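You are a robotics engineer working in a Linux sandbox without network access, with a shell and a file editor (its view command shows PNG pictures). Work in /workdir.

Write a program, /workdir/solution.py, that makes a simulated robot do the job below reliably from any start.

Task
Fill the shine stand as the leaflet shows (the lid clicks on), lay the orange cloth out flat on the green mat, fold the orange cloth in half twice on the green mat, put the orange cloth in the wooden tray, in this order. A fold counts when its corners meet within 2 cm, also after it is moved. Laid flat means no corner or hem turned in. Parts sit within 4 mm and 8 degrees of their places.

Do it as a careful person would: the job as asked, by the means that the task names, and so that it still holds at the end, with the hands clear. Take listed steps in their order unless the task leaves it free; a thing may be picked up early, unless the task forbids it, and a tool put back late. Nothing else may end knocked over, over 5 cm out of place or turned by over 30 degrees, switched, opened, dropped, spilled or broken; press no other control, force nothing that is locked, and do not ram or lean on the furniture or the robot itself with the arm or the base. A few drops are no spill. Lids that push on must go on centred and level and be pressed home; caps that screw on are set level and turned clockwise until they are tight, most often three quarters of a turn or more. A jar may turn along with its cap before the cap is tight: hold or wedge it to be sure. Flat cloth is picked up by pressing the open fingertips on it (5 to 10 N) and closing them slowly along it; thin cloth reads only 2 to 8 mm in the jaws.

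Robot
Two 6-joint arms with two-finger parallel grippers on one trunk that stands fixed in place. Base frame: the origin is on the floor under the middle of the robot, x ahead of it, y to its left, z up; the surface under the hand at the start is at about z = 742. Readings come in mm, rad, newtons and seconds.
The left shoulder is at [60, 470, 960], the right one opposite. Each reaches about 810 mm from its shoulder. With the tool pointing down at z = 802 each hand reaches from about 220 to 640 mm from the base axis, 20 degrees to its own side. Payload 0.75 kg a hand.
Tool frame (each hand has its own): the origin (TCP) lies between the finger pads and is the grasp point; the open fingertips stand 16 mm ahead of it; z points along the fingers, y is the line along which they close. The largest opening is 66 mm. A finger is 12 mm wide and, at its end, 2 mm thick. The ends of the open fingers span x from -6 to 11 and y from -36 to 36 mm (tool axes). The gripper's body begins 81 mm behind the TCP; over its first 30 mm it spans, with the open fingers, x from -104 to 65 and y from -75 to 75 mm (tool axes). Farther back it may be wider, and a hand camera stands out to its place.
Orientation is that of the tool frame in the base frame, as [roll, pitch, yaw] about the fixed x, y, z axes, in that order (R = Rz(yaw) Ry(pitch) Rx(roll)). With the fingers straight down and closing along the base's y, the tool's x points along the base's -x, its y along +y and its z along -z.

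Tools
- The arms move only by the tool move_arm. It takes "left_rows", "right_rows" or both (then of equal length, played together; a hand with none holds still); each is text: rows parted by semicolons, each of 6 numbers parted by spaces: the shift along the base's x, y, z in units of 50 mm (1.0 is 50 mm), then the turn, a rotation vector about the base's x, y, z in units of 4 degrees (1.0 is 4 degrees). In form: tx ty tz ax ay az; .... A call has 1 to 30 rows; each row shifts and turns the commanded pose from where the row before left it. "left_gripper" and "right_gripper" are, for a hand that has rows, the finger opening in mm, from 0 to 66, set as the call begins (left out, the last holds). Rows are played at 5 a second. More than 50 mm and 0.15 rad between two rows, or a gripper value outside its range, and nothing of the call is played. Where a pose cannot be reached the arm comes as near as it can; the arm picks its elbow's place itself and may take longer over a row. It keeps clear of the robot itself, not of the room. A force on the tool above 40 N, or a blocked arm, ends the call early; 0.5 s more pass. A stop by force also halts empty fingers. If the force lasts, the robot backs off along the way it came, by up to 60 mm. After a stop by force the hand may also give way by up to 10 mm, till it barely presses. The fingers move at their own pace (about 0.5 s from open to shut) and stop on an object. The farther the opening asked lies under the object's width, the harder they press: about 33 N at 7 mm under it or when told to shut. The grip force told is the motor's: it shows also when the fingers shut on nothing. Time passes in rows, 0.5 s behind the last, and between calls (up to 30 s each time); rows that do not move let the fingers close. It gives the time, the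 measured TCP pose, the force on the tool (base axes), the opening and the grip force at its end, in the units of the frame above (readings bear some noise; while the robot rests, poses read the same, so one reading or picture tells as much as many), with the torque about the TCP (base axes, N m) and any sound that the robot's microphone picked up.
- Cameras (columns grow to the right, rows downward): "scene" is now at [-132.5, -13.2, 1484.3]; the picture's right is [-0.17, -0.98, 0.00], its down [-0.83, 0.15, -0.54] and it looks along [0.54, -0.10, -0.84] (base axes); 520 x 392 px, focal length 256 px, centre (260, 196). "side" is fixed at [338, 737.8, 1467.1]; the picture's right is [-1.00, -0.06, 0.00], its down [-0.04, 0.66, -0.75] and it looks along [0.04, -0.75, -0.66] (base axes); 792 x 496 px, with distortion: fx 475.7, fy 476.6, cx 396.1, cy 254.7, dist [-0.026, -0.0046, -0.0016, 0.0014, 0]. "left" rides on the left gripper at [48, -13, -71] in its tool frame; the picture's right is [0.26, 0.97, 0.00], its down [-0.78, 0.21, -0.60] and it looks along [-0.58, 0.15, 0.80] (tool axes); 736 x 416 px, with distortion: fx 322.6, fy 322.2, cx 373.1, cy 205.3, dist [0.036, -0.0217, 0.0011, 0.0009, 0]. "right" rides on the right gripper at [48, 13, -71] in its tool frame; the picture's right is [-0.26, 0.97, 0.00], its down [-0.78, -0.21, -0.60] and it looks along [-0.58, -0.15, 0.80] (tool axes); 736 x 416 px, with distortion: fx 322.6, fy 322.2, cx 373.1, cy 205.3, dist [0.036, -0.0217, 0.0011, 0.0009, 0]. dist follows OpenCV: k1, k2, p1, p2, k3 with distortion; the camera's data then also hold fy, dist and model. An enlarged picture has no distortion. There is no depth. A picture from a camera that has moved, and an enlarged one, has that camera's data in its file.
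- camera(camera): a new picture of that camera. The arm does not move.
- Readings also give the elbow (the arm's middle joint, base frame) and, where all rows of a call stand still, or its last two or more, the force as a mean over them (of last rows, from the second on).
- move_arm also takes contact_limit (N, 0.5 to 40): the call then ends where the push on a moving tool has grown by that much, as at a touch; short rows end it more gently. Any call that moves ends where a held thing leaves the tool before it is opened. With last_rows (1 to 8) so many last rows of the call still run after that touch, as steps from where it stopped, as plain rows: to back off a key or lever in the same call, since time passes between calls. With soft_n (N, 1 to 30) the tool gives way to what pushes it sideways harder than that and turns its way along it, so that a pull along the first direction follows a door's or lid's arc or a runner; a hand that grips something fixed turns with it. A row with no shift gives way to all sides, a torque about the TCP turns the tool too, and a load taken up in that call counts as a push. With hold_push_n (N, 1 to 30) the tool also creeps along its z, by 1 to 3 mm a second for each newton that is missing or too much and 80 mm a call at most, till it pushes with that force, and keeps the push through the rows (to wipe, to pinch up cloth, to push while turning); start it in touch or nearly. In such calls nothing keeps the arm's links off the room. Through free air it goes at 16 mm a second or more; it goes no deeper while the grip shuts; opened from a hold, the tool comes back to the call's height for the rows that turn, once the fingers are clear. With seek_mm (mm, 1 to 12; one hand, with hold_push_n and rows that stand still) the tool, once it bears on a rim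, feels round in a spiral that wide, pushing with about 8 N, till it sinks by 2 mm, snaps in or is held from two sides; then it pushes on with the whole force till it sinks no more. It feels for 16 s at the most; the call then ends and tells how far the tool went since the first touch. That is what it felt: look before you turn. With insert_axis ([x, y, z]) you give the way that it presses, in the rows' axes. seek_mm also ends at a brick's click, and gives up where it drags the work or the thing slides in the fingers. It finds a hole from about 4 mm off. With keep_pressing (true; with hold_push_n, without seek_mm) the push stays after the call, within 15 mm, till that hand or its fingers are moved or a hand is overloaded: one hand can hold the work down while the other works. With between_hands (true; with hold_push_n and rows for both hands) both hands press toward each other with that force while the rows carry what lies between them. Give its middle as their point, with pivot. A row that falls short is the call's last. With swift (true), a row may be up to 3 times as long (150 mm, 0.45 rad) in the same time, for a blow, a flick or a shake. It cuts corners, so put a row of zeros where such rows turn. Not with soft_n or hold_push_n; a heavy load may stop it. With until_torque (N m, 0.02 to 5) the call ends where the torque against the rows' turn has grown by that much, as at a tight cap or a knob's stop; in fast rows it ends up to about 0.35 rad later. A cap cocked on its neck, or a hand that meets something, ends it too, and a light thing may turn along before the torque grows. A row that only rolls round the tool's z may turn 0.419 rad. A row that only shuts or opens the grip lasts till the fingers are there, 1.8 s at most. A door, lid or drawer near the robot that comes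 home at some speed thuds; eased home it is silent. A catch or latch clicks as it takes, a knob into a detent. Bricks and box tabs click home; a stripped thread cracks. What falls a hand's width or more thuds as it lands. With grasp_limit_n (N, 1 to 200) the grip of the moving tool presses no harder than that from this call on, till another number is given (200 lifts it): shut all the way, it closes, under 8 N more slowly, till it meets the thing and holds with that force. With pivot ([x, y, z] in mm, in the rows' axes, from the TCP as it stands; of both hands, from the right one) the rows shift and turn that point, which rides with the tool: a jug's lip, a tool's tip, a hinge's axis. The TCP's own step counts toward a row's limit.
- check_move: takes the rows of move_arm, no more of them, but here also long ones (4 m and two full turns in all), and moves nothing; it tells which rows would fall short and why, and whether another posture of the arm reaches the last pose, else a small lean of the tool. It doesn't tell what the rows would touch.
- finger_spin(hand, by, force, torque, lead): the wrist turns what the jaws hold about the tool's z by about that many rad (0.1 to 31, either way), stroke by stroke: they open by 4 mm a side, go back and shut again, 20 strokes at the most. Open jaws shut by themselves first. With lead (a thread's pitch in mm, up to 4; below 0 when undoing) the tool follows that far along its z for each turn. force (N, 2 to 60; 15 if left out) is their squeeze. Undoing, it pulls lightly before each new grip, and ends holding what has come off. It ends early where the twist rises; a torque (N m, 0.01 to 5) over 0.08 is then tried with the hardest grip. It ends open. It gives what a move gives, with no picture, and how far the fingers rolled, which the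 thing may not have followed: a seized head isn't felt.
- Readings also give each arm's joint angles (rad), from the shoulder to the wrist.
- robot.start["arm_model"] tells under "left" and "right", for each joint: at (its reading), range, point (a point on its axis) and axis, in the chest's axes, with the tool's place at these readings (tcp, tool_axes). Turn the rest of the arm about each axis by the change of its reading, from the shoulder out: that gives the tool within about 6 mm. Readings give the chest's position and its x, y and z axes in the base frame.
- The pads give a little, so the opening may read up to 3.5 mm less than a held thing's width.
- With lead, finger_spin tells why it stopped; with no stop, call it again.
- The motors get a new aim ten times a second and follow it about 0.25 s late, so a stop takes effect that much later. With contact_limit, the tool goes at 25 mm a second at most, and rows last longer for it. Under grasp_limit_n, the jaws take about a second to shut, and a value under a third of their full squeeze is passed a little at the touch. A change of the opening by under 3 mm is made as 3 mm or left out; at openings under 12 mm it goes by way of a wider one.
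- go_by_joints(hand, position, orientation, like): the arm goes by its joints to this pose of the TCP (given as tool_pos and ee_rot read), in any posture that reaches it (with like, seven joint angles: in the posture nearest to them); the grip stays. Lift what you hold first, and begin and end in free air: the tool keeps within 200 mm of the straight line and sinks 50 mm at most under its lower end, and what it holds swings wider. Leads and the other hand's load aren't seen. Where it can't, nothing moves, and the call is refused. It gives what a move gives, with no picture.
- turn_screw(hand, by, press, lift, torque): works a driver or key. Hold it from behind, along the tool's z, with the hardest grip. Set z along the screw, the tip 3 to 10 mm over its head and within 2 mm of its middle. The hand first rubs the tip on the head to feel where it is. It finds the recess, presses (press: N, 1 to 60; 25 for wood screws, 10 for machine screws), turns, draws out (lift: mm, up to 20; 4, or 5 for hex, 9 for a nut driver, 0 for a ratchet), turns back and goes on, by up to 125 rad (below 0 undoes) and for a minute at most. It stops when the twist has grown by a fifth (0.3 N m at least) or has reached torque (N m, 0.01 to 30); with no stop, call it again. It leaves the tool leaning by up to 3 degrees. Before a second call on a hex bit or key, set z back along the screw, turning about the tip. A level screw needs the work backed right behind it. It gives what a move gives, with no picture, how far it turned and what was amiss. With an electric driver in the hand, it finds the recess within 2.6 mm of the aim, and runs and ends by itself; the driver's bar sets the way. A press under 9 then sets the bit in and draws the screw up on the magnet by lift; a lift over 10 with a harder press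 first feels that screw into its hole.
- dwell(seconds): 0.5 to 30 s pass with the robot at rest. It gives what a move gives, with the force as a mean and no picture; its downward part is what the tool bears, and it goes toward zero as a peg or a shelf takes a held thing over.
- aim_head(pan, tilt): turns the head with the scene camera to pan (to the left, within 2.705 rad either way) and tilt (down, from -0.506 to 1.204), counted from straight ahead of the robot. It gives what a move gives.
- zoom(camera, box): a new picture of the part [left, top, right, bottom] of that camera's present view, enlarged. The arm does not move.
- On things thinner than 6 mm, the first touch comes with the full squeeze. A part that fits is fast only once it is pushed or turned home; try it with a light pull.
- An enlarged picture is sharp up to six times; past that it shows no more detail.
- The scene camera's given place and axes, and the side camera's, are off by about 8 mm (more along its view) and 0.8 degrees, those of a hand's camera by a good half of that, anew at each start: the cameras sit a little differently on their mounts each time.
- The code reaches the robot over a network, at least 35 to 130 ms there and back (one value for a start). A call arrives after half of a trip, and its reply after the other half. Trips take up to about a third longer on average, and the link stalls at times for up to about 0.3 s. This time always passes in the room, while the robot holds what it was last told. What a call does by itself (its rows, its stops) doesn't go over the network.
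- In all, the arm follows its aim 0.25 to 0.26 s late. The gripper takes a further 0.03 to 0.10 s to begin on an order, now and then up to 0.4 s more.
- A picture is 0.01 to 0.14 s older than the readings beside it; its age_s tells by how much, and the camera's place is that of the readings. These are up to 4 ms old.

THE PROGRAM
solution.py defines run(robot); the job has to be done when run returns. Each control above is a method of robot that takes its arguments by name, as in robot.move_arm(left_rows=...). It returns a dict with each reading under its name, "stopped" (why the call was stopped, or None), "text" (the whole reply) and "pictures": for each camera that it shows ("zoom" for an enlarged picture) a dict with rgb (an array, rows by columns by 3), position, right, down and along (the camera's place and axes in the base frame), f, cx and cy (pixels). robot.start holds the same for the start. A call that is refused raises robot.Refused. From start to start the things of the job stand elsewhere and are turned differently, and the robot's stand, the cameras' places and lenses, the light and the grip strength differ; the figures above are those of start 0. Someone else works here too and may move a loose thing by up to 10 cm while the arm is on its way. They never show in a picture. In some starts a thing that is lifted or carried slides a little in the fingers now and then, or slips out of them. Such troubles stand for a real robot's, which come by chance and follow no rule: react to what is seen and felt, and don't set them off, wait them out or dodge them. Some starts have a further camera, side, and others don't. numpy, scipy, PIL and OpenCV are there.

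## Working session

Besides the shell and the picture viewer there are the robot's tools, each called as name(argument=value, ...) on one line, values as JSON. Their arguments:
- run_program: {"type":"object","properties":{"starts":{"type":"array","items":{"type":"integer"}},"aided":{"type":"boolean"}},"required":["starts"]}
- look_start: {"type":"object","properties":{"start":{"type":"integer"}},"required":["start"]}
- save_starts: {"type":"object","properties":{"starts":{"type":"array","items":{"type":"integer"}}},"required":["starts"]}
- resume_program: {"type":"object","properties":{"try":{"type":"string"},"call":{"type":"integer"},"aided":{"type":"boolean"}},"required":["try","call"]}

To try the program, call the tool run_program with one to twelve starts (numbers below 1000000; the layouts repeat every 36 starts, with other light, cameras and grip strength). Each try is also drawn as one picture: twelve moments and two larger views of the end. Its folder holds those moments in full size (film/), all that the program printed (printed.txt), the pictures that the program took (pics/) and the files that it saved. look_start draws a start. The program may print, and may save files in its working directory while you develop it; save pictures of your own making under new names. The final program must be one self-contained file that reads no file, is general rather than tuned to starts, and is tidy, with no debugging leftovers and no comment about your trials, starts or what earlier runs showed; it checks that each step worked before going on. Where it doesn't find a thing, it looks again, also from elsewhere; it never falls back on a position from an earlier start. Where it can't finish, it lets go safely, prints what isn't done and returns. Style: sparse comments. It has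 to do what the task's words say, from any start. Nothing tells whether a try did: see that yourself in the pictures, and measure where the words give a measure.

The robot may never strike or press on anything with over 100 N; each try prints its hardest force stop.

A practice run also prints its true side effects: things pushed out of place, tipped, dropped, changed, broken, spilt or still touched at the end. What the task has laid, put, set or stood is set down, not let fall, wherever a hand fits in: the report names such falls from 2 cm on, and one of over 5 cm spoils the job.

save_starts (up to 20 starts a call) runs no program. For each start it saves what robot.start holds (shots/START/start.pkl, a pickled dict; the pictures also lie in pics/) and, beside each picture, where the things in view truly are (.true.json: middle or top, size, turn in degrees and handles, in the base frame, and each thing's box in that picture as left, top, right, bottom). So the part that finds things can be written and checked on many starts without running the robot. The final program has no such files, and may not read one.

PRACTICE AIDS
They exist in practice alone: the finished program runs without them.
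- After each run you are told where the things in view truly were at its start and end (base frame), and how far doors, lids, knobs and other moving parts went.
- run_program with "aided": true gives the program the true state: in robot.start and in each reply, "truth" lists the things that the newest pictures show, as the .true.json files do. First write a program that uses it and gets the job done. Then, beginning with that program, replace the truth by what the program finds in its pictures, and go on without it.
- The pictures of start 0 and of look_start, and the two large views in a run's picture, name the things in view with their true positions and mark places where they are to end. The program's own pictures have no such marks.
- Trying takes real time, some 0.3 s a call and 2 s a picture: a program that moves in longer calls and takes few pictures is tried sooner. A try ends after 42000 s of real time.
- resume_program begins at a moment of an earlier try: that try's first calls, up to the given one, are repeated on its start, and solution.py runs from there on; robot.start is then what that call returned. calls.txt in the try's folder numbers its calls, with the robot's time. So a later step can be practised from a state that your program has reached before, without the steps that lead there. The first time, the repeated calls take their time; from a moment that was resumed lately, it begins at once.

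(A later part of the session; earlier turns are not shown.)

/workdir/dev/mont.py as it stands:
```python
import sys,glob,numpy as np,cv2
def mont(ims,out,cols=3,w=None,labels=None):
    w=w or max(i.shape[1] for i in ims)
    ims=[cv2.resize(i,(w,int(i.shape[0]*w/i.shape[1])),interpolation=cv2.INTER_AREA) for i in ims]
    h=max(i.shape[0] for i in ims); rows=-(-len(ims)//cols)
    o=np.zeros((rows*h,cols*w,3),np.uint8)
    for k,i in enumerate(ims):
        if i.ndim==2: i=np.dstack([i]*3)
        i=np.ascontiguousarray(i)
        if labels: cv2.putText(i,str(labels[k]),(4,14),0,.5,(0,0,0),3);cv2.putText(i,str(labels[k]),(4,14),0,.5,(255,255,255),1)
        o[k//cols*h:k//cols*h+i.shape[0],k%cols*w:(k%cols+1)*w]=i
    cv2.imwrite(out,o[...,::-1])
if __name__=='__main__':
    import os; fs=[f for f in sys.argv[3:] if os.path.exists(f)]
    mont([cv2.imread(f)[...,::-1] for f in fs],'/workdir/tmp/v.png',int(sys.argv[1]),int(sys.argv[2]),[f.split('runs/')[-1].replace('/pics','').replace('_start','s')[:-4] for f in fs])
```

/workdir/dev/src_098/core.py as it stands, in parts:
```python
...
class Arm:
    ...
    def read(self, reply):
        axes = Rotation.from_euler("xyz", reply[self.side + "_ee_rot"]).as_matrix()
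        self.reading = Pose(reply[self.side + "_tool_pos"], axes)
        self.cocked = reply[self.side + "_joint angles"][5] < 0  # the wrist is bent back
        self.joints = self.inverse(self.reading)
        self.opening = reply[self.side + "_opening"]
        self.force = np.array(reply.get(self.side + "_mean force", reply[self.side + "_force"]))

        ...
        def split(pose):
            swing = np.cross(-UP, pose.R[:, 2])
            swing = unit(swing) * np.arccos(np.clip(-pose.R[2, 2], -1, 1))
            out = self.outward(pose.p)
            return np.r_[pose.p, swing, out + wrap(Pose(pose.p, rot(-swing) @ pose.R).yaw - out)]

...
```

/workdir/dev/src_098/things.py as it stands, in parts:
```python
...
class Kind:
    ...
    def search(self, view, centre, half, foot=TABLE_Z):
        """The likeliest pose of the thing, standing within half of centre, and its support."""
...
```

```bash
cd /workdir && for d in runs/100_start{32,68,104,140,176,212,12,48,84,120,156,192} runs/095_*; do s=${d##*start}; echo "$((s%36)) $s $(grep -h 'NOTE lay1' $d/log.txt | head -1 | cut -c22-150) | $(grep -h 'NOTE fold1\|NOTE bad1' $d/log.txt | head -1 | cut -c6-10,22-100) $(grep -h '^is_folded ' $d/log.txt | head -1)"; done; python3 dev/mont.py 4 440 runs/100_start{176,212,48,68}/v_lay1.png runs/100_start{176,212,48}/v_bad1.png runs/100_start68/v_fold1.png
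```

```text
32 32  [[-44,169,1],[-54,-122,1],[182,-145,151],[184,141,154]] seen [[-45,168],[-54,-122]] | fold1L [[-188,222,1],[-192,-72,1],[-197,-80,1],[-183,216,3]] seen  is_folded [303,184,303,180] 0
32 68  [[-46,170,1],[-54,-122,1],[182,-145,144],[188,146,142]] seen [[-47,169],[-54,-122]] | fold1L [[-193,222,1],[-194,-72,1],[-199,-80,1],[-190,215,4]] seen  is_folded [304,184,306,179] 0
32 104  [[-55,163,1],[-57,-128,1],[182,-146,146],[184,142,145]] seen [[-55,163],[-57,-128]] | fold1L [[-201,215,1],[-197,-79,1],[-198,-88,2],[-194,206,3]] seen  is_folded [304,180,301,177] 0
32 140  [[-56,163,1],[-57,-129,1],[183,-143,147],[186,145,148]] seen [[-57,164],[-58,-128]] | fold1L [[-203,215,1],[-196,-79,1],[-201,-82,1],[-196,212,3]] seen  is_folded [299,183,305,180] 0
32 176  [[-47,175,1],[-65,-116,1],[182,-139,143],[174,144,154]] seen [[-47,175],[-65,-115]] | bad1  [[-201,233,-1],[-199,-60,1],[-215,-55,1],[-183,228,2]] seen  
32 212  [[-47,167,1],[-53,-124,1],[182,-144,151],[191,144,152]] seen [[-48,168],[-53,-124]] | bad1  [[-192,219,1],[-193,-74,1],[-202,-80,1],[-188,216,3]] seen  is_folded [295,169,304,184] 0
12 12  [[-55,166,1],[-60,-125,1],[183,-144,146],[183,147,145]] seen [[-55,166],[-59,-125]] | fold1L [[-204,217,1],[-195,-78,1],[-198,-85,1],[-197,212,3]] seen  is_folded [303,183,304,178] 0
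12 48  [[-47,168,1],[-54,-124,1],[182,-141,147],[184,145,156]] seen [[-47,168],[-54,-124]] | bad1  [[-195,220,1],[-189,-75,1],[-202,-75,1],[-174,215,3]] seen  is_folded [296,184,305,169] 122
12 84  [[-59,158,1],[-54,-134,1],[181,-145,148],[184,146,144]] seen [[-59,159],[-54,-133]] | fold1L [[-202,211,1],[-191,-85,1],[-187,-93,2],[-197,203,3]] seen  is_folded [307,176,301,179] 0
12 120  [[-53,164,1],[-55,-127,1],[180,-146,147],[187,146,141]] seen [[-53,165],[-55,-127]] | fold1L [[-197,214,1],[-191,-81,1],[-186,-90,2],[-191,207,3]] seen  is_folded [309,172,302,178] 0
12 156  [[-43,177,0],[-59,-114,1],[182,-139,145],[179,136,139]] seen [[-43,176],[-59,-114]] | fold1L [[-195,230,0],[-190,-65,1],[-199,-68,1],[-180,224,2]] seen  is_folded [298,185,301,178] 7
12 192  [[-49,167,1],[-59,-124,1],[181,-148,146],[187,145,143]] seen [[-49,167],[-58,-123]] | fold1L [[-196,218,1],[-193,-76,1],[-196,-86,1],[-194,212,3]] seen  is_folded [305,181,304,179] 0
8 152  [[-46,165,1],[-51,-124,1],[184,-143,147],[186,149,144]] seen [[-46,165],[-51,-124]] | fold1L [[-188,216,1],[-189,-76,1],[-186,-84,2],[-183,210,3]] seen  is_folded [303,177,302,179] 0
8 260  [[-54,156,1],[-54,-136,1],[183,-147,150],[185,143,143]] seen [[-55,157],[-54,-135]] | fold1L [[-198,207,1],[-189,-87,1],[-192,-95,1],[-194,202,3]] seen  is_folded [303,182,304,179] 0
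12 264  [[-55,169,1],[-59,-121,1],[182,-142,147],[184,148,146]] seen [[-55,169],[-59,-121]] | fold1L [[-204,220,1],[-194,-73,1],[-197,-80,1],[-197,216,3]] seen  is_folded [300,183,304,177] 0
8 296  [[-58,168,1],[-58,-123,1],[179,-140,147],[184,143,149]] seen [[-58,167],[-58,-123]] | fold1L [[-200,221,1],[-195,-73,1],[-197,-79,1],[-195,215,3]] seen  is_folded [302,182,304,178] 0
12 300  [[-52,168,1],[-56,-123,1],[182,-145,147],[183,143,146]] seen [[-53,169],[-56,-122]] | fold1L [[-198,217,1],[-190,-78,1],[-199,-81,1],[-189,212,3]] seen  is_folded [299,184,305,178] 0
8 332  [[-53,167,1],[-59,-124,1],[183,-146,146],[184,147,147]] seen [[-53,167],[-59,-124]] | fold1L [[-198,218,1],[-196,-76,1],[-198,-86,1],[-193,211,3]] seen  is_folded [305,182,305,177] 0
12 336  [[-54,166,1],[-56,-125,1],[180,-144,147],[185,149,146]] seen [[-54,166],[-56,-124]] | fold1L [[-198,217,1],[-193,-78,1],[-193,-86,3],[-193,212,3]] seen  is_folded [306,178,303,177] 0
12 372  [[-48,172,1],[-58,-117,1],[182,-142,147],[184,142,148]] seen [[-48,171],[-58,-117]] | fold1L [[-192,223,1],[-194,-69,1],[-196,-77,1],[-185,218,3]] seen  is_folded [300,180,305,178] 0
5 41  [[-53,166,1],[-58,-125,1],[182,-147,146],[185,143,142]] seen [[-53,166],[-58,-125]] | fold1L [[-196,218,1],[-196,-75,1],[-199,-82,1],[-190,212,3]] seen  is_folded [301,182,305,178] 0
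7 43  [[-52,164,1],[-55,-125,2],[182,-144,147],[183,142,149]] seen [[-52,165],[-54,-125]] | fold1L [[-137,215,1],[-133,-78,1],[-129,-88,2],[-129,207,3]] seen  is_folded [305,174,302,177] 0
8 44  [[-48,166,1],[-51,-123,1],[182,-146,148],[185,142,149]] seen [[-48,166],[-51,-122]] | fold1L [[-192,215,1],[-189,-76,1],[-195,-84,1],[-186,212,3]] seen  is_folded [300,181,305,178] 0
12 48  [[-48,166,1],[-56,-124,1],[182,-144,147],[187,145,148]] seen [[-49,166],[-56,-124]] | fold1L [[-190,218,1],[-191,-75,1],[-188,-85,2],[-190,209,3]] seen  is_folded [307,174,302,179] 0
```

View /workdir/tmp/v.png

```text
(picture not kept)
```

```bash
cd /workdir && grep -v "TEXT sing" runs/100_start32/log.txt | sed -n '/^plan brush/,/ALL FILLED/p' | cut -c1-170
```

```text
plan brush [-12.  10.  -9.   0.  22.]
lean 0.21
  near 1.0 [-3.1  1.   1.2] TRUE 3.5 -1.3 -1.2 t0
  shut 146 l -0.9 0.4 -0.9 F-1 2 2 o34.3
  in hand 1.0 [ 0.2 -0.1  3.8] [0. 1. 0.] TRUE 0.3 -0.9 -0.2 t12
  down 8.7 154 l 1.3 0.2 3.2 F2 0 2 o34.0
  stir 155 l 3.7 0.3 4.9 F16 -7 -3 o34.0
  down 2.1 156 l 0.5 1.7 1.9 F-10 3 2 o34.0
  placed 0.79 [-0.6  0.4 -1. ] [-0.5 -0.  -0.2] TRUE -1.1 0.3 0.0 t0
    bottle 1.0    dauber 0.67
plan bottle [11. 12.  9.  0. 22.]
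lean 0
  near 0.94 [-1.2  0.3  0.3] TRUE 0.7 -0.8 -0.3 t0
  shut 168 l -0.0 -1.2 0.5 F0 0 7 o30.3
  in hand 0.9 [-0.   0.3  1.6] [-0.2  0.   0.1] TRUE -0.3 -0.0 0.5 t0
  down 5.2 176 l 0.0 0.3 -0.3 F0 -1 2 o29.9
  down 0.7 177 l -0.2 0.6 -0.1 F1 -1 1 o29.9
  placed 0.84 [-0.4  0.8 -0.8] [-0.   0.1 -0. ] TRUE -1.1 0.4 0.0 t0
    dauber 0.72
plan dauber [ 7.  9. 10.  0. 40.]
lean 0
  near 0.75 [-0.2  0.1 -0.2] TRUE 0.4 -0.2 0.2 t0
  shut 191 l -3.1 -0.7 -2.0 F-3 1 2 o23.1
  in hand 0.99 [ 0.4  0.3 -1.5] [ 0.1 -2.5 -0.1] TRUE 0.4 -0.5 -0.2 t1
  down 30.1 199 l 0.1 -1.0 4.6 F1 0 5 o22.8
  stir 200 l 2.9 -1.4 11.4 F10 -7 0 o22.8
  down 31.5 201 l 1.0 0.8 5.9 F1 -1 -2 o22.8
  stir 202 l 1.6 -0.2 9.8 F10 -7 -1 o22.8
  down 32.1 203 l 0.8 1.7 6.6 F6 -2 -1 o22.8
  stir 204 l 2.5 -0.0 8.6 F11 -7 0 o22.8
  down 30.4 205 l 1.2 1.7 5.6 F10 -5 -1 o22.8
  stir 206 l -0.8 0.1 2.6 F11 -7 -1 o22.8
  down 6.4 207 l 1.8 -1.1 7.9 F0 0 6 o22.8
  in hand 0.83 [-1.   0.2  2. ] [-0.1 18.3  0.1] TRUE -1.0 0.2 0.4 t20
  down 16.2 215 l -0.7 0.6 -9.3 F5 -3 -2 o22.4
  down 9.4 216 l 1.2 -1.9 10.9 F-3 3 10 o22.1
  stir 217 l 3.9 -2.6 11.8 F14 -11 -4 o22.1
  down 9.1 218 l 4.0 -2.1 10.6 F-5 4 6 o22.1
  stir 219 l 4.2 -3.1 11.6 F12 -10 -4 o21.8
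  down 8.3 220 l 4.4 -2.3 9.8 F-4 3 6 o21.8
  stir 221 l 4.3 -3.0 11.9 F18 -14 -6 o21.8
  down 8.3 222 l 3.2 -2.0 9.8 F-3 4 7 o21.8
  stir 223 l 4.3 -3.1 11.5 F15 -12 -4 o21.8
  down 7.9 224 l 1.7 -1.6 9.4 F-4 4 5 o21.8
STOPPED 226 stopped in row 4 (left hand): the force on the tool passed its limit at 40 N (the readings are from after the stop); the commanded pose is now the measured on
  in hand 0.63 [ 2.7  0.1 -3.3] [ 0.1 -3.1 -0.8] TRUE 0.7 -0.4 -7.6 t4
  down 20.5 233 l 0.4 -0.9 -5.0 F1 0 3 o21.8
  down 6.8 234 l 3.4 -2.3 8.3 F-3 3 9 o21.8
  stir 235 l 4.4 -2.8 11.9 F9 -6 1 o21.8
  down 6.4 236 l 4.7 -2.7 7.9 F-7 5 5 o21.4
  stir 237 l 5.1 -3.3 11.8 F8 -6 0 o21.1
  down 5.8 238 l 4.9 -3.0 7.3 F-7 4 6 o21.1
  stir 239 l 3.8 -2.6 11.7 F8 -6 -1 o21.1
  down 5.4 240 l 4.1 -2.2 6.9 F-6 5 4 o20.7
  stir 241 l 4.9 -3.6 12.1 F9 -7 -1 o20.7
  down 5.6 242 l 3.6 -2.4 7.1 F-7 6 3 o20.7
  in hand 0.67 [ 5.3  0.5 -0.7] [ 0.2 -0.3 -0.2] TRUE -0.8 -0.5 -1.7 t1
  down 24.6 249 l 1.5 -0.6 -0.9 F1 0 2 o20.7
  down 19.7 250 l 0.8 -0.3 -0.4 F1 0 1 o20.7
  down 1.5 251 l -0.1 0.2 3.0 F-5 4 5 o20.7
  placed 0.74 [ 1.8 -0.1 -2.3] [0.1 2.  0. ] TRUE -0.0 -0.4 0.0 t0
ALL FILLED
```

```bash
cd /workdir && for s in 68 104 140 176 212 12 48 84 120 156 192; do echo "== $s"; grep -v "TEXT sing" runs/100_start$s/log.txt | sed -n '/^plan brush/,/ALL FILLED/p' | grep -v "near\|shut\|^    " | sed '/^plan bottle/,/placed/d' | awk '/^  down|^  stir/{printf "%s%s ", substr($1,1,1), ($1=="down"?$2:""); next} /^lean/{printf "L%s ", $2; next} /in hand/{sub(/.*\] \[/,"["); printf "%s ", $0; next} /placed/{sub(/.*TRUE/,"=>"); print; next} {printf "%s ", $0}'; echo; done; grep -v "TEXT sing" runs/100_start32/log.txt | sed -n '1,/^plan brush/p' | cut -c1-130 | awk '/^  down|^  stir/{printf "%s%s ", substr($1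,1,1), ($1=="down"?$2:""); next} {print}' | tail -42
```

```text
== 68
plan brush [-12.  10.  -9.   0.  22.] L0.21 [0.  0.3 0.2] TRUE 0.1 -0.7 0.2 t12 d9.8 s d0.9 => -0.1 0.7 0.0 t0
plan dauber [ 7.  9. 10.  0. 40.] L0 [-0.9 -1.7  0.1] TRUE 0.9 0.0 -0.7 t1 d30.4 s d33.0 s d30.6 s d-0.0 => -0.0 -0.0 0.0 t0
ALL FILLED 
== 104
plan brush [-12.  10.  -9.   0.  22.] L0.21 [ 0.   0.1 -0.5] TRUE 0.4 -1.3 -0.3 t12 d5.9 d1.2 => -1.1 -0.9 0.0 t0
plan dauber [ 7.  9. 10.  0. 40.] L0 [ 0.1 -1.9 -0.1] TRUE 0.2 -0.7 -0.4 t0 d29.6 s d36.6 s d29.1 s d31.4 s d28.8 [-1.8  0.9  0. ] TRUE -0.8 -0.9 0.2 t3 d25.6 d19.6 d-0.1 => -1.1 -0.6 0.0 t1
ALL FILLED 
== 140
plan brush [-12.  10.  -9.   0.  22.] L0.21 [ 0.   0.  -0.2] TRUE -0.6 -1.7 0.3 t12 d6.5 d3.2 d1.0 => -1.4 0.2 0.0 t0
plan dauber [ 7.  9. 10.  0. 40.] L0 [-0.2 -2.6  0.1] TRUE -0.2 -0.6 -0.8 t1 d26.8 d24.2 d22.1 s d0.0 => 0.6 -0.5 0.0 t0
ALL FILLED 
== 176
plan brush [-12.  10.  -9.   0.  22.] L0.21 [ 0.   0.4 -0.2] TRUE -0.6 -0.2 -0.1 t11 d5.8 d2.5 => -0.3 0.3 0.0 t0
plan dauber [ 7.  9. 10.  0. 40.] L0 [ 1.1 -2.1 -0.1] TRUE 0.5 -0.6 -0.6 t1 d20.9 d0.7 => 0.7 -0.4 0.0 t0
ALL FILLED 
== 212
plan brush [-20.  -9. -11.  12. -28.] L0.14 [0.  0.4 0.6] TRUE -0.5 0.3 -0.2 t7 d4.0 d0.4 => -0.7 0.5 0.0 t0
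plan dauber [ 7.  9. 10.  0. 40.] L0 [ 0.3 -2.3 -0.1] TRUE 0.9 -0.8 -0.6 t1 d22.6 d0.7 => 0.4 -0.2 0.0 t0
ALL FILLED 
== 12
plan brush [-13.   4.  -7. -12.  28.] L0 [ 0.   0.1 -0.4] TRUE -0.0 -1.0 -0.2 t1 d6.3 d1.1 => -1.6 0.8 0.0 t0
plan dauber [ 9. 10.  9.  0. 34.] L0 [ 0.9  0.3 -0.2] TRUE -0.3 -0.6 -1.0 t1 d24.7 d19.4 d0.9 => -0.6 1.1 0.0 t0
ALL FILLED 
== 48
plan brush [-12.   4.  -7. -12.  28.] L0 [ 0.   0.4 -0.4] TRUE 0.3 -1.2 -0.3 t1 d3.5 d-0.2 => -0.6 0.8 0.0 t0
plan dauber [ 9. 10.  9.  0. 34.] L0 [-0.3 -1.7  0.1] TRUE 0.5 -0.4 0.1 t0 d23.2 d17.9 d0.4 => -0.5 1.1 0.0 t1
ALL FILLED 
== 84
plan brush [-14.   4.  -9. -12.  28.] L0 [ 0.   3.6 -0.1] TRUE 0.2 -0.8 0.4 t4 d4.5 d0.1 => 0.7 -0.2 0.0 t0
plan dauber [ 9. 10.  9.  0. 34.] L0 [-1.  -1.8  0.1] TRUE -0.4 0.0 0.4 t1 d26.2 d22.4 d-0.1 => -0.3 1.1 0.0 t0
ALL FILLED 
== 120
plan brush [-14.   4.  -9. -12.  28.] L0 [0.  0.  0.1] TRUE 0.8 -0.2 0.1 t1 d9.8 s d0.3 => -0.9 0.7 0.0 t0
plan dauber [ 9. 10.  9.  0. 34.] L0 [-0.6 -1.9  0.1] TRUE -0.1 0.3 0.2 t1 d22.6 d-0.4 => 0.1 -0.0 0.0 t0
ALL FILLED 
== 156
plan brush [-13.   4.  -8. -12.  28.] L0 [0.  4.5 0.3] TRUE -0.2 -1.0 -0.1 t5 d4.3 d-0.5 => -0.1 -0.1 0.0 t0
plan dauber [ 8. 10.  9.  0. 34.] L0 [-0.1  0.4  0. ] TRUE -0.4 0.1 -0.1 t2 d23.7 d16.4 d0.1 => -0.2 -0.8 0.0 t1
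ALL FILLED 
== 192
plan brush [-12.   4.  -7. -12.  28.] L0 [ 0.   0.3 -0.1] TRUE 0.2 -0.4 -0.4 t1 d9.8 s d-0.3 => -1.1 0.6 0.0 t0
plan dauber [ 9. 10.  9.  0. 34.] L0 [ 0.8 -2.2 -0.1] TRUE 0.0 -0.7 -0.8 t1 d20.7 d0.5 => -0.1 -0.1 0.0 t0
ALL FILLED 
left 7 7 [0.11, 0.12, 0.14, 0.14, 0.24, 0.13, 0.13] [-1.0, -0.6, 1.8, 0.9, -0.4, 0.4, 0.3, -0.2, -0.4, -0.8, -0.2, -0.8, 0.8, -0.7
right 7 7 [0.12, 0.17, 0.17, 0.18, 0.1, 0.1, 0.21] [0.4, 0.5, -1.1, -0.1, -0.7, 0.3, -1.8, -0.5, 0.7, 0.3, 0.4, -1.1, 0.7, -0.7, -
    dauber 0.65
stand 0.87 [ 25.5 325.2  -2. ] [ 25.5 325.6  -2. ] 0.05
    wax tin 1.0    tin lid 0.82    brush 0.97    bottle 1.0    dauber 0.63
plan wax tin [13. 12. 11.  0. 16.]
lean 0
  near 1.0 [-1.   0.6  0.2] TRUE 0.2 -0.8 -0.7 t0
  shut 44 l -0.4 1.7 -4.3 F-1 2 0 o51.3
  in hand 1.0 [-1.7  0.1 -0.3] [-0.3 -0.2  0.1] TRUE 0.4 -1.0 -0.9 t1
d5.1 d2.6 d2.6 s d2.9 s d5.0 s d2.8 s d4.5   in hand 1.0 [-0.  0.  0.] [-0.  -0.1  0. ] TRUE 0.9 -0.2 -0.2 t0
d9.7 s d2.7 s d4.0 s d2.9 s d4.9   in hand 1.0 [ 0.1 -0.   0.1] [-0.  -1.4  0. ] TRUE 0.1 -0.0 -0.6 t1
d4.5 d2.5 s d3.5 s d4.9 s d2.7 s d3.7   in hand 1.0 [ 0.  0. -0.] [-0. -0.  0.] TRUE 0.9 0.1 -0.2 t0
d7.8 s d2.3   placed 0.81 [-1.5 -0.8  0.3] [ 0.2  0.6 -0. ] TRUE -1.0 -1.7 -0.5 t0
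    tin lid 0.82    brush 0.96    bottle 1.0    dauber 0.64
plan tin lid [ 6. 10.  5.  0. 16.]
lean 0
  near 0.79 [ 0.1  0.6 -0.6] TRUE 0.1 -0.3 0.6 t0
  shut 117 l -0.2 0.2 -0.5 F-4 2 3 o52.7
  in hand 0.73 [-0.4  0.2  0.3] [-0.5 -0.2  0. ] TRUE -0.9 -0.5 0.7 t0
d4.6 d0.8 TEXT 133 heard: snap
  pressed 16 133 l -0.3 -0.2 -0.5 F-3 2 17 o0.0
  placed 0.84 [0.3 0.5 0. ] [ 0.  -0.2  0. ] TRUE 0.5 0.0 0.0 t0
    brush 0.98    bottle 1.0    dauber 0.66
plan brush [-12.  10.  -9.   0.  22.]
```

```bash
cd /workdir && python3 - <<'E'
import glob,re,numpy as np
rows=[]
for d in sorted(glob.glob('runs/0[89]*_start*')+glob.glob('runs/100_*')):
    try: L=open(d+'/log.txt').read().splitlines()
    except: continue
    g=None
    for l in L:
        if l.startswith('gaps '):
            if g: rows.append(g)
            m=re.search(r'gaps (-?\d) (\[\[.*\]\])',l); 
            if not m: g=None; continue
            a=np.array(eval(m.group(2))); g=[d[5:],int(m.group(1)),a[int(int(m.group(1))>0),0],a.tolist(),None,'']
        elif g and l.startswith('RESULT stow'): g[4]=int(l.split()[5])
        elif g and l.startswith('SAY') and not g[5]: g[5]=l[4:60]
    if g: rows.append(g)
rows.sort(key=lambda r:r[2])
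for r in rows:
    if r[2]<=-6: print(*r)
print(len(rows))
E
```

```text
100_start212 -1 -16 [[-16, 1], [5, 1]] 18 
100_start176 1 -13 [[-17, 4], [-13, 8]] None fold_once the corners of the first fold do not meet
100_start212 1 -12 [[-7, 0], [-12, -8]] None fold_once the corners of the first fold do not meet
100_start48 1 -10 [[-10, 1], [-10, -3]] None fold_once the corners of the first fold do not meet
086_start0 -1 -9 [[-9, -9], [-8, 1]] 26 
088_start224 1 -9 [[-4, 1], [-9, -3]] 13 
100_start68 1 -9 [[-8, 2], [-9, -11]] 16 
096_start0 1 -8 [[-1, 0], [-8, -7]] 13 
085_start5 1 -7 [[-3, 2], [-7, -9]] 13 
087_start5 1 -7 [[-5, 2], [-7, -7]] None turn forced
100_start140 1 -7 [[-9, 1], [-7, -7]] 20 face_tray the cloth did not turn
095_start300 1 -6 [[-7, 0], [-6, -8]] 18 
095_start44 1 -6 [[-5, 0], [-6, -11]] 13 
100_start32 1 -6 [[-6, 3], [-6, -10]] 18 face_tray the cloth did not turn
116
```

```bash
cd /workdir && cat > dev/daub.py <<'E'
import glob,re,numpy as np
R=[]
for d in sorted(glob.glob('/workdir/runs/0[6-9]*_start*')+glob.glob('/workdir/runs/1*_start*')):
    try: t=open(d+'/log.txt').read()
    except: continue
    m=re.search(r'plan dauber \[(.*?)\](.*?)(placed|$)',t,re.S)
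    if not m: continue
    tilt=float(m.group(1).split()[-1]); body=m.group(2)
    h=re.findall(r'in hand (\S+) \[(.*?)\] \[(.*?)\] TRUE (\S+) (\S+) (\S+) t(\d+)',body)
    if not h: continue
    r=np.array(h[0][2].split(),float); p=np.array(h[0][1].split(),float)
    R.append((tilt,r[1],d.split('/')[-1],p.tolist(),r.tolist(),h[0][3:],body.count('stir'),len(h),re.findall(r'down (\S+)',body)[:3]))
for r in sorted(R): print(int(r[0]),*r[2:])
E
python3 dev/daub.py | tr -d "'" | tail -90; grep -n "def fit_pose" -A42 src/things.py
```

```text
0 084_start181 [-0.4, 0.4, 0.1] [0.1, 0.3, -0.0] (0.4, -0.2, 0.9, 0) 0 1 [25.4, 21.5, -0.6]
0 081_start109 [-0.3, 0.3, 0.4] [-0.0, 0.5, 0.0] (-0.1, -0.2, 0.7, 1) 0 1 [23.9, 17.2, -1.1]
0 080_start86 [-0.2, 0.0, 0.4] [0.1, 1.6, 0.0] (0.1, 0.1, -0.9, 2) 0 1 [22.4, 0.3]
0 084_start194 [-1.8, 0.4, 1.0] [0.4, 2.2, -0.0] (-1.7, 0.1, 0.3, 2) 0 1 [20.8, -0.3]
0 080_start73 [0.3, 0.0, 0.4] [3.0, 5.7, -0.0] (3.4, -0.2, 0.3, 3) 16 6 [29.0, 28.9, 28.5]
8 084_start182 [0.9, 0.1, -0.3] [0.9, -2.5, -0.0] (0.3, -0.1, 0.4, 2) 0 1 [25.9, 21.7, -0.8]
8 081_start74 [0.4, 0.0, 0.2] [-0.1, -2.3, -0.0] (-0.6, 0.3, 0.9, 2) 0 1 [20.1, -0.7]
8 088_start223 [2.7, -0.0, -1.8] [0.6, -2.0, -0.0] (-0.2, -0.5, 0.2, 1) 0 1 [24.6, 19.3, -0.1]
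8 094_start371 [0.3, -0.1, 0.4] [-0.1, -1.9, 0.0] (-0.2, -0.1, 0.8, 1) 0 1 [25.0, 18.1, -0.6]
8 095_start43 [1.5, -0.4, -1.8] [-0.1, -1.6, 0.0] (-0.4, -0.5, -0.0, 1) 0 1 [18.7, -0.2]
8 084_start187 [1.4, 0.1, -2.1] [0.2, -1.5, -0.0] (-0.2, -0.3, -0.1, 1) 4 2 [29.4, 29.5, 29.2]
8 094_start225 [-1.9, 0.2, 1.3] [-0.2, -1.4, 0.0] (-0.3, -0.6, 0.2, 1) 0 1 [24.7, 19.9, -0.6]
8 080_start79 [1.1, -0.3, -0.6] [0.9, -1.1, -0.1] (1.2, -0.0, 0.1, 1) 0 1 [24.5, 19.1, -0.5]
8 081_start83 [-0.7, 0.1, 0.7] [0.5, -0.7, -0.1] (-0.2, -0.5, 1.0, 1) 0 1 [24.3, 17.5, -1.1]
8 088_start219 [-1.2, 0.4, 0.9] [0.1, -0.7, -0.0] (0.1, -0.5, 0.8, 1) 0 1 [23.1, 16.3, -0.5]
8 088_start225 [-0.9, 0.4, 1.3] [-0.4, -0.7, 0.0] (-0.9, -0.5, -0.2, 0) 0 1 [25.4, 20.1, -0.5]
8 088_start220 [-0.8, 0.3, 0.9] [0.2, -0.6, -0.0] (-0.3, -0.3, 0.8, 0) 0 1 [24.8, 20.9, -0.4]
8 081_start82 [-0.1, 0.4, 0.7] [0.1, -0.3, -0.0] (-0.4, -0.5, 1.3, 0) 0 1 [24.8, 19.7, -0.9]
8 088_start222 [-0.3, 0.2, 0.7] [0.1, -0.3, -0.0] (-0.0, 0.2, 0.9, 0) 0 1 [24.6, 19.3, -1.0]
8 094_start330 [-1.3, 0.2, 0.9] [0.4, -0.2, -0.0] (0.2, 0.4, 1.2, 1) 0 1 [22.7, -1.4]
8 094_start407 [0.1, 0.3, 0.6] [-0.3, -0.2, 0.0] (-0.4, -0.2, 0.7, 0) 0 1 [24.7, 18.9, -0.8]
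8 081_start115 [1.0, -0.1, -0.8] [-0.1, -0.1, 0.0] (-0.2, -0.9, 0.0, 1) 1 1 [29.6, -0.3]
8 088_start226 [0.8, -0.0, -0.0] [0.3, -0.1, -0.0] (-1.0, -0.0, 0.5, 0) 0 1 [25.2, 19.9, -0.9]
8 080_start78 [-0.6, 0.3, 0.8] [0.7, 0.2, -0.0] (-0.1, 0.2, 1.6, 1) 0 1 [24.4, 18.8, -1.7]
8 080_start81 [-0.5, 0.2, 1.2] [1.1, 0.2, -0.0] (0.5, -0.7, -0.4, 1) 0 1 [24.4, 18.1, -0.2]
8 081_start75 [-0.7, 0.2, 1.2] [-0.0, 0.3, -0.0] (-1.1, -0.3, 0.3, 1) 0 1 [26.6, 21.1, -0.7]
8 081_start89 [0.9, -0.3, -0.4] [0.2, 0.3, -0.0] (0.7, 0.4, 0.6, 1) 0 1 [22.3, -0.9]
8 094_start254 [-0.5, 0.0, 0.6] [-0.0, 0.4, 0.0] (-0.7, -0.1, 0.5, 1) 2 1 [28.6, 28.5, -1.7]
8 088_start218 [-0.5, 0.1, 0.8] [-0.3, 0.5, -0.0] (-1.1, -0.7, 1.5, 1) 0 1 [22.6, -1.5]
8 094_start363 [-0.3, -0.2, 0.8] [0.1, 0.7, -0.0] (-0.5, 0.2, 0.3, 1) 0 1 [23.4, 15.7, -0.8]
8 088_start227 [-0.7, -0.2, 1.1] [0.6, 0.9, -0.1] (-0.5, -0.4, 1.1, 1) 0 1 [24.4, 16.0, -0.7]
8 084_start183 [-0.1, 0.2, 0.9] [0.0, 1.3, -0.0] (-0.5, -0.2, 1.0, 2) 0 1 [22.6, -0.5]
8 081_start76 [0.2, -0.1, 0.2] [0.0, 1.9, -0.0] (-0.3, -0.2, 0.4, 2) 0 1 [21.4, -0.4]
8 072_start9 [-0.7, 0.2, 0.7] [1.3, 2.5, -0.0] (0.6, -0.4, -0.2, 1) 1 1 [29.8, -0.6]
8 072_start3 [-0.1, -0.1, 0.7] [3.7, 2.7, -0.0] (3.3, 0.8, -0.8, 1) 12 4 [29.8, 29.4, 28.6]
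8 072_start6 [-1.1, 0.1, 0.9] [1.3, 3.3, -0.0] (1.7, 0.2, 0.3, 2) 4 2 [28.9, 29.2, 28.6]
16 088_start216 [0.5, 0.2, -0.8] [0.7, -2.2, -0.0] (0.0, -0.1, 0.6, 2) 0 1 [27.2, 24.1, 20.8]
16 094_start288 [-0.5, 0.2, 0.4] [0.9, -2.0, -0.1] (-0.6, 0.1, 0.3, 2) 0 1 [23.8, 17.2, -0.5]
16 080_start72 [-0.3, 0.3, 0.1] [0.1, -1.5, -0.0] (0.1, -0.4, -0.1, 0) 0 1 [26.2, 22.6, 0.0]
16 080_start87 [1.3, -0.4, -0.3] [1.2, -1.1, -0.0] (0.8, 0.1, -0.1, 1) 0 1 [23.1, 16.4, -0.3]
16 072_start0 [1.1, -0.1, -0.1] [-0.2, -0.7, 0.0] (-0.3, -0.7, -0.7, 1) 0 1 [21.8, 0.1]
16 084_start195 [0.6, 0.0, -0.8] [0.3, -0.7, -0.0] (1.0, -0.4, 0.1, 1) 0 1 [22.2, 0.0]
16 094_start267 [0.8, 0.2, -0.6] [-0.5, -0.5, 0.0] (0.4, 0.3, -0.3, 1) 2 1 [29.7, 29.3, -0.9]
28 095_start41 [1.2, 0.3, -0.9] [-0.1, -3.1, 0.1] (-0.5, -0.3, -0.7, 2) 0 1 [21.0, 0.4]
28 095_start44 [0.9, -0.1, -1.8] [0.6, -2.8, -0.1] (0.2, 0.2, 0.1, 2) 0 1 [22.5, -0.1]
28 072_start5 [0.4, -0.3, -1.0] [-0.8, -2.0, 0.1] (-0.4, -0.4, -1.2, 1) 0 1 [22.9, 0.8]
28 084_start188 [0.6, -0.3, -0.5] [-0.1, -2.0, 0.0] (-0.2, -0.8, 0.4, 1) 0 1 [22.4, -0.1]
28 095_start332 [0.7, -0.1, -1.3] [-0.5, -2.0, 0.1] (0.1, 0.1, -0.2, 1) 0 1 [24.2, 16.8, -0.1]
28 080_start85 [0.1, 0.0, -0.2] [0.4, -1.6, -0.1] (-0.3, -0.1, 0.9, 1) 0 1 [26.1, 21.9, -0.7]
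28 081_start121 [0.9, -0.1, -1.7] [-0.0, -1.6, 0.0] (0.1, 0.2, 0.2, 1) 0 1 [25.0, 20.8, 0.0]
28 080_start80 [0.2, -0.1, -0.8] [0.4, -1.5, -0.1] (0.6, -0.9, 0.5, 1) 0 1 [21.9, -0.4]
28 094_start268 [0.7, -0.3, -0.9] [0.1, -1.4, -0.1] (-0.8, -0.2, 1.3, 0) 0 1 [23.7, 18.9, -1.2]
28 072_start16 [0.2, -0.0, -0.4] [-0.1, -1.3, 0.1] (-0.2, 0.0, 0.8, 0) 4 2 [29.0, 28.8, 28.5]
28 094_start401 [-0.0, 0.1, -0.3] [0.4, -1.3, -0.1] (-0.4, -0.1, -0.5, 1) 0 1 [24.9, 20.4, 0.7]
28 084_start193 [0.9, 0.1, -1.3] [0.2, -1.2, -0.1] (0.3, -0.1, 0.3, 0) 0 1 [22.5, -0.4]
28 088_start221 [0.1, 0.6, 0.3] [0.6, -1.2, -0.1] (-0.8, 0.1, -0.8, 1) 0 1 [17.5, 0.2]
28 095_start152 [0.2, -0.2, -0.6] [-0.3, -1.2, 0.1] (0.5, -0.0, 0.7, 0) 0 1 [22.7, -0.4]
28 095_start296 [0.2, -0.1, -0.6] [0.3, -1.2, -0.1] (-0.4, 0.2, 0.8, 0) 0 1 [25.2, 20.2, -0.2]
28 094_start368 [0.4, -0.6, -0.7] [-0.2, -1.1, 0.1] (0.0, -0.3, -0.1, 1) 0 1 [24.0, 18.3, -0.3]
28 072_start13 [0.6, 0.0, -0.4] [-0.5, -0.8, 0.1] (-0.9, -0.7, 0.0, 1) 0 1 [23.8, 17.9, -0.6]
28 081_start116 [0.3, -0.1, -0.5] [0.6, -0.8, -0.1] (-0.6, -0.5, 0.0, 1) 0 1 [25.2, 20.5, -0.4]
28 080_start77 [1.2, -0.1, -0.9] [0.1, -0.5, -0.0] (0.2, -0.2, -1.7, 1) 1 1 [27.5, 1.3]
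28 084_start185 [0.0, 0.4, -0.4] [0.5, -0.5, -0.1] (-0.0, -0.3, -0.9, 1) 0 1 [22.8, 0.6]
28 080_start88 [0.3, 0.2, -0.6] [-0.5, -0.4, 0.1] (-0.6, -0.3, 1.2, 1) 4 2 [28.7, 28.7, 29.8]
28 084_start196 [0.4, 0.1, -1.6] [-0.3, -0.2, 0.1] (-0.4, -0.1, 0.5, 1) 0 1 [22.8, -0.5]
28 088_start224 [0.8, -0.0, -1.2] [-0.5, 0.2, 0.1] (-0.5, -0.4, -0.2, 3) 4 2 [29.6, 30.4, 29.6]
28 095_start260 [0.9, -0.3, -2.1] [0.4, 0.4, -0.1] (0.7, 0.3, -0.4, 2) 0 1 [23.5, 17.4, -0.2]
34 080_start84 [1.1, -0.1, -1.6] [-0.4, -2.9, 0.1] (-0.1, -0.3, -0.7, 0) 0 1 [22.7, -0.0]
34 095_start372 [1.0, -0.4, -1.8] [-0.1, -2.6, 0.0] (0.4, -0.4, -0.3, 1) 0 1 [25.0, 16.4, 0.2]
34 081_start156 [1.2, -0.5, -1.9] [-0.0, -2.5, -0.0] (-0.7, -0.8, 0.4, 1) 0 1 [25.7, 21.2, -0.3]
34 100_start192 [1.1, 0.2, -2.4] [0.8, -2.2, -0.1] (0.0, -0.7, -0.8, 1) 0 1 [20.7, 0.5]
34 095_start300 [0.7, 0.0, -1.8] [0.0, -1.9, -0.1] (0.2, -0.2, -0.6, 0) 0 1 [24.4, 19.1, -0.0]
34 100_start120 [0.3, -0.0, -0.8] [-0.6, -1.9, 0.1] (-0.1, 0.3, 0.2, 1) 0 1 [22.6, -0.4]
34 084_start192 [1.5, -0.2, -2.2] [-0.3, -1.8, 0.1] (0.0, -0.2, -0.2, 0) 0 1 [21.3, 0.2]
34 100_start84 [1.0, -0.2, -1.2] [-1.0, -1.8, 0.1] (-0.4, 0.0, 0.4, 1) 0 1 [26.2, 22.4, -0.1]
34 095_start336 [1.0, -0.0, -1.6] [-1.0, -1.7, 0.0] (0.6, 0.1, 0.2, 1) 1 1 [26.7, 24.1, 21.7]
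34 100_start48 [1.3, 0.4, -1.8] [-0.3, -1.7, 0.1] (0.5, -0.4, 0.1, 0) 0 1 [23.2, 17.9, 0.4]
34 095_start48 [0.8, -0.4, -0.7] [-0.0, -1.6, 0.0] (-0.4, -0.4, 0.2, 0) 0 1 [23.5, 16.9, -0.2]
34 084_start228 [0.4, -0.3, -1.3] [-0.1, -1.4, 0.0] (0.0, 0.1, -1.0, 0) 0 1 [21.5, 0.4]
34 095_start264 [1.0, -0.1, -1.3] [-0.4, -0.6, 0.1] (0.1, -0.1, -0.1, 1) 0 1 [21.3, -0.2]
34 081_start120 [0.1, 0.2, -1.1] [-0.5, -0.1, 0.2] (-0.2, -0.3, -0.5, 2) 12 3 [29.6, 31.8, 30.5]
34 100_start12 [0.8, 0.2, -2.1] [0.9, 0.3, -0.2] (-0.3, -0.6, -1.0, 1) 0 1 [24.7, 19.4, 0.9]
34 100_start156 [0.9, 0.0, -2.2] [-0.1, 0.4, 0.0] (-0.4, 0.1, -0.1, 2) 0 1 [23.7, 16.4, 0.1]
34 072_start12 [1.3, -0.3, -2.5] [0.6, 1.4, -0.1] (-0.1, -0.2, -0.4, 3) 3 1 [30.0, 35.3, 30.1]
40 100_start140 [1.0, -0.2, -2.2] [-0.2, -2.6, 0.1] (-0.2, -0.6, -0.8, 1) 1 1 [26.8, 24.2, 22.1]
40 100_start32 [0.4, 0.3, -1.5] [0.1, -2.5, -0.1] (0.4, -0.5, -0.2, 1) 12 4 [30.1, 31.5, 32.1]
40 100_start212 [0.8, -0.2, -2.2] [0.3, -2.3, -0.1] (0.9, -0.8, -0.6, 1) 0 1 [22.6, 0.7]
40 100_start176 [0.4, 0.1, -2.0] [1.1, -2.1, -0.1] (0.5, -0.6, -0.6, 1) 0 1 [20.9, 0.7]
40 100_start104 [0.3, -0.2, -1.0] [0.1, -1.9, -0.1] (0.2, -0.7, -0.4, 0) 4 2 [29.6, 36.6, 29.1]
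40 100_start68 [0.7, 0.2, -2.2] [-0.9, -1.7, 0.1] (0.9, 0.0, -0.7, 1) 3 1 [30.4, 33.0, 30.6]
63:def fit_pose(views, pieces, pose, spread, reaches=(6, 3, 1.5, 0.8), pivot=(0, 0, 0)):
64-    """The pose that fits the pictures best, and the share of the outline that is seen there.
65-
66-    spread tells how far the pose may shift along, and turn about, its own axes at pivot."""
67-    colours = [log_colours(view.rgb) for view in views]
68-    free = np.diag(np.array(spread, float))[np.flatnonzero(spread)]
69-    x, support = np.zeros(len(free)), 0.0
70-
71-    def place(x):
72-        return pose @ Pose(pivot).moved(x @ free) @ Pose(pivot).inverse()
73-
74-    def errors(x):
75-        moved = place(x)
76-        return np.concatenate([misfit(view, moved.apply(points), pixels, normals)
77-                               for view, (points, pixels, normals) in zip(views, matches)])
78-
79-    for reach in reaches:
80-        matches, sought = zip(*[match_edges(*pair, place(x), pieces, reach) for pair in zip(views, colours)])
81-        if len(errors(x)) < 14:
82-            return pose, 0.0
83-        slack = max(0.5, reach * views[0].scale(pose.apply(pivot)) / 4)
84-        x = solve(lambda x: np.r_[errors(x), x * 0.5], x, np.full(len(x), 0.1), loss="cauchy", f_scale=slack).x
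85-        support = (np.abs(errors(x)) < 2 * slack).sum() / max(sum(sought), 30)
86-    return place(x), support
87-
88-
89-def level_grid(centre, half, z):
90-    return np.stack(np.mgrid[-half[0]:half[0]:2.0, -half[1]:half[1]:2.0, 0:1], -1)[:, :, 0] + at_height(centre, z)
91-
92-
93-def shades(view):
94-    """Red over green, green over blue and brightness, each against the table's wood."""
95-    logs = log_colours(view.rgb)
96-    image = np.dstack([logs[..., :2] - logs[..., 1:], logs[..., 1]])
97-    wood = (np.abs(image[..., :2] - [0.16, 0.4]) < [0.14, 0.2]).all(2) & (view.hidden == 0)
98-    return image - np.float32(np.median(image[wood], 0) if wood.mean() > 0.05 else [0.15, 0.35, 4.9])
99-
100-
101-class Patch:
102-    """A level cut through a thing, and its shade with the leeway of that."""
103-
104-    def __init__(self, z, half, radius, shade, leeway):
105-        self.z, self.half, self.radius, self.shade, self.leeway = z, half, radius, shade, leeway
```

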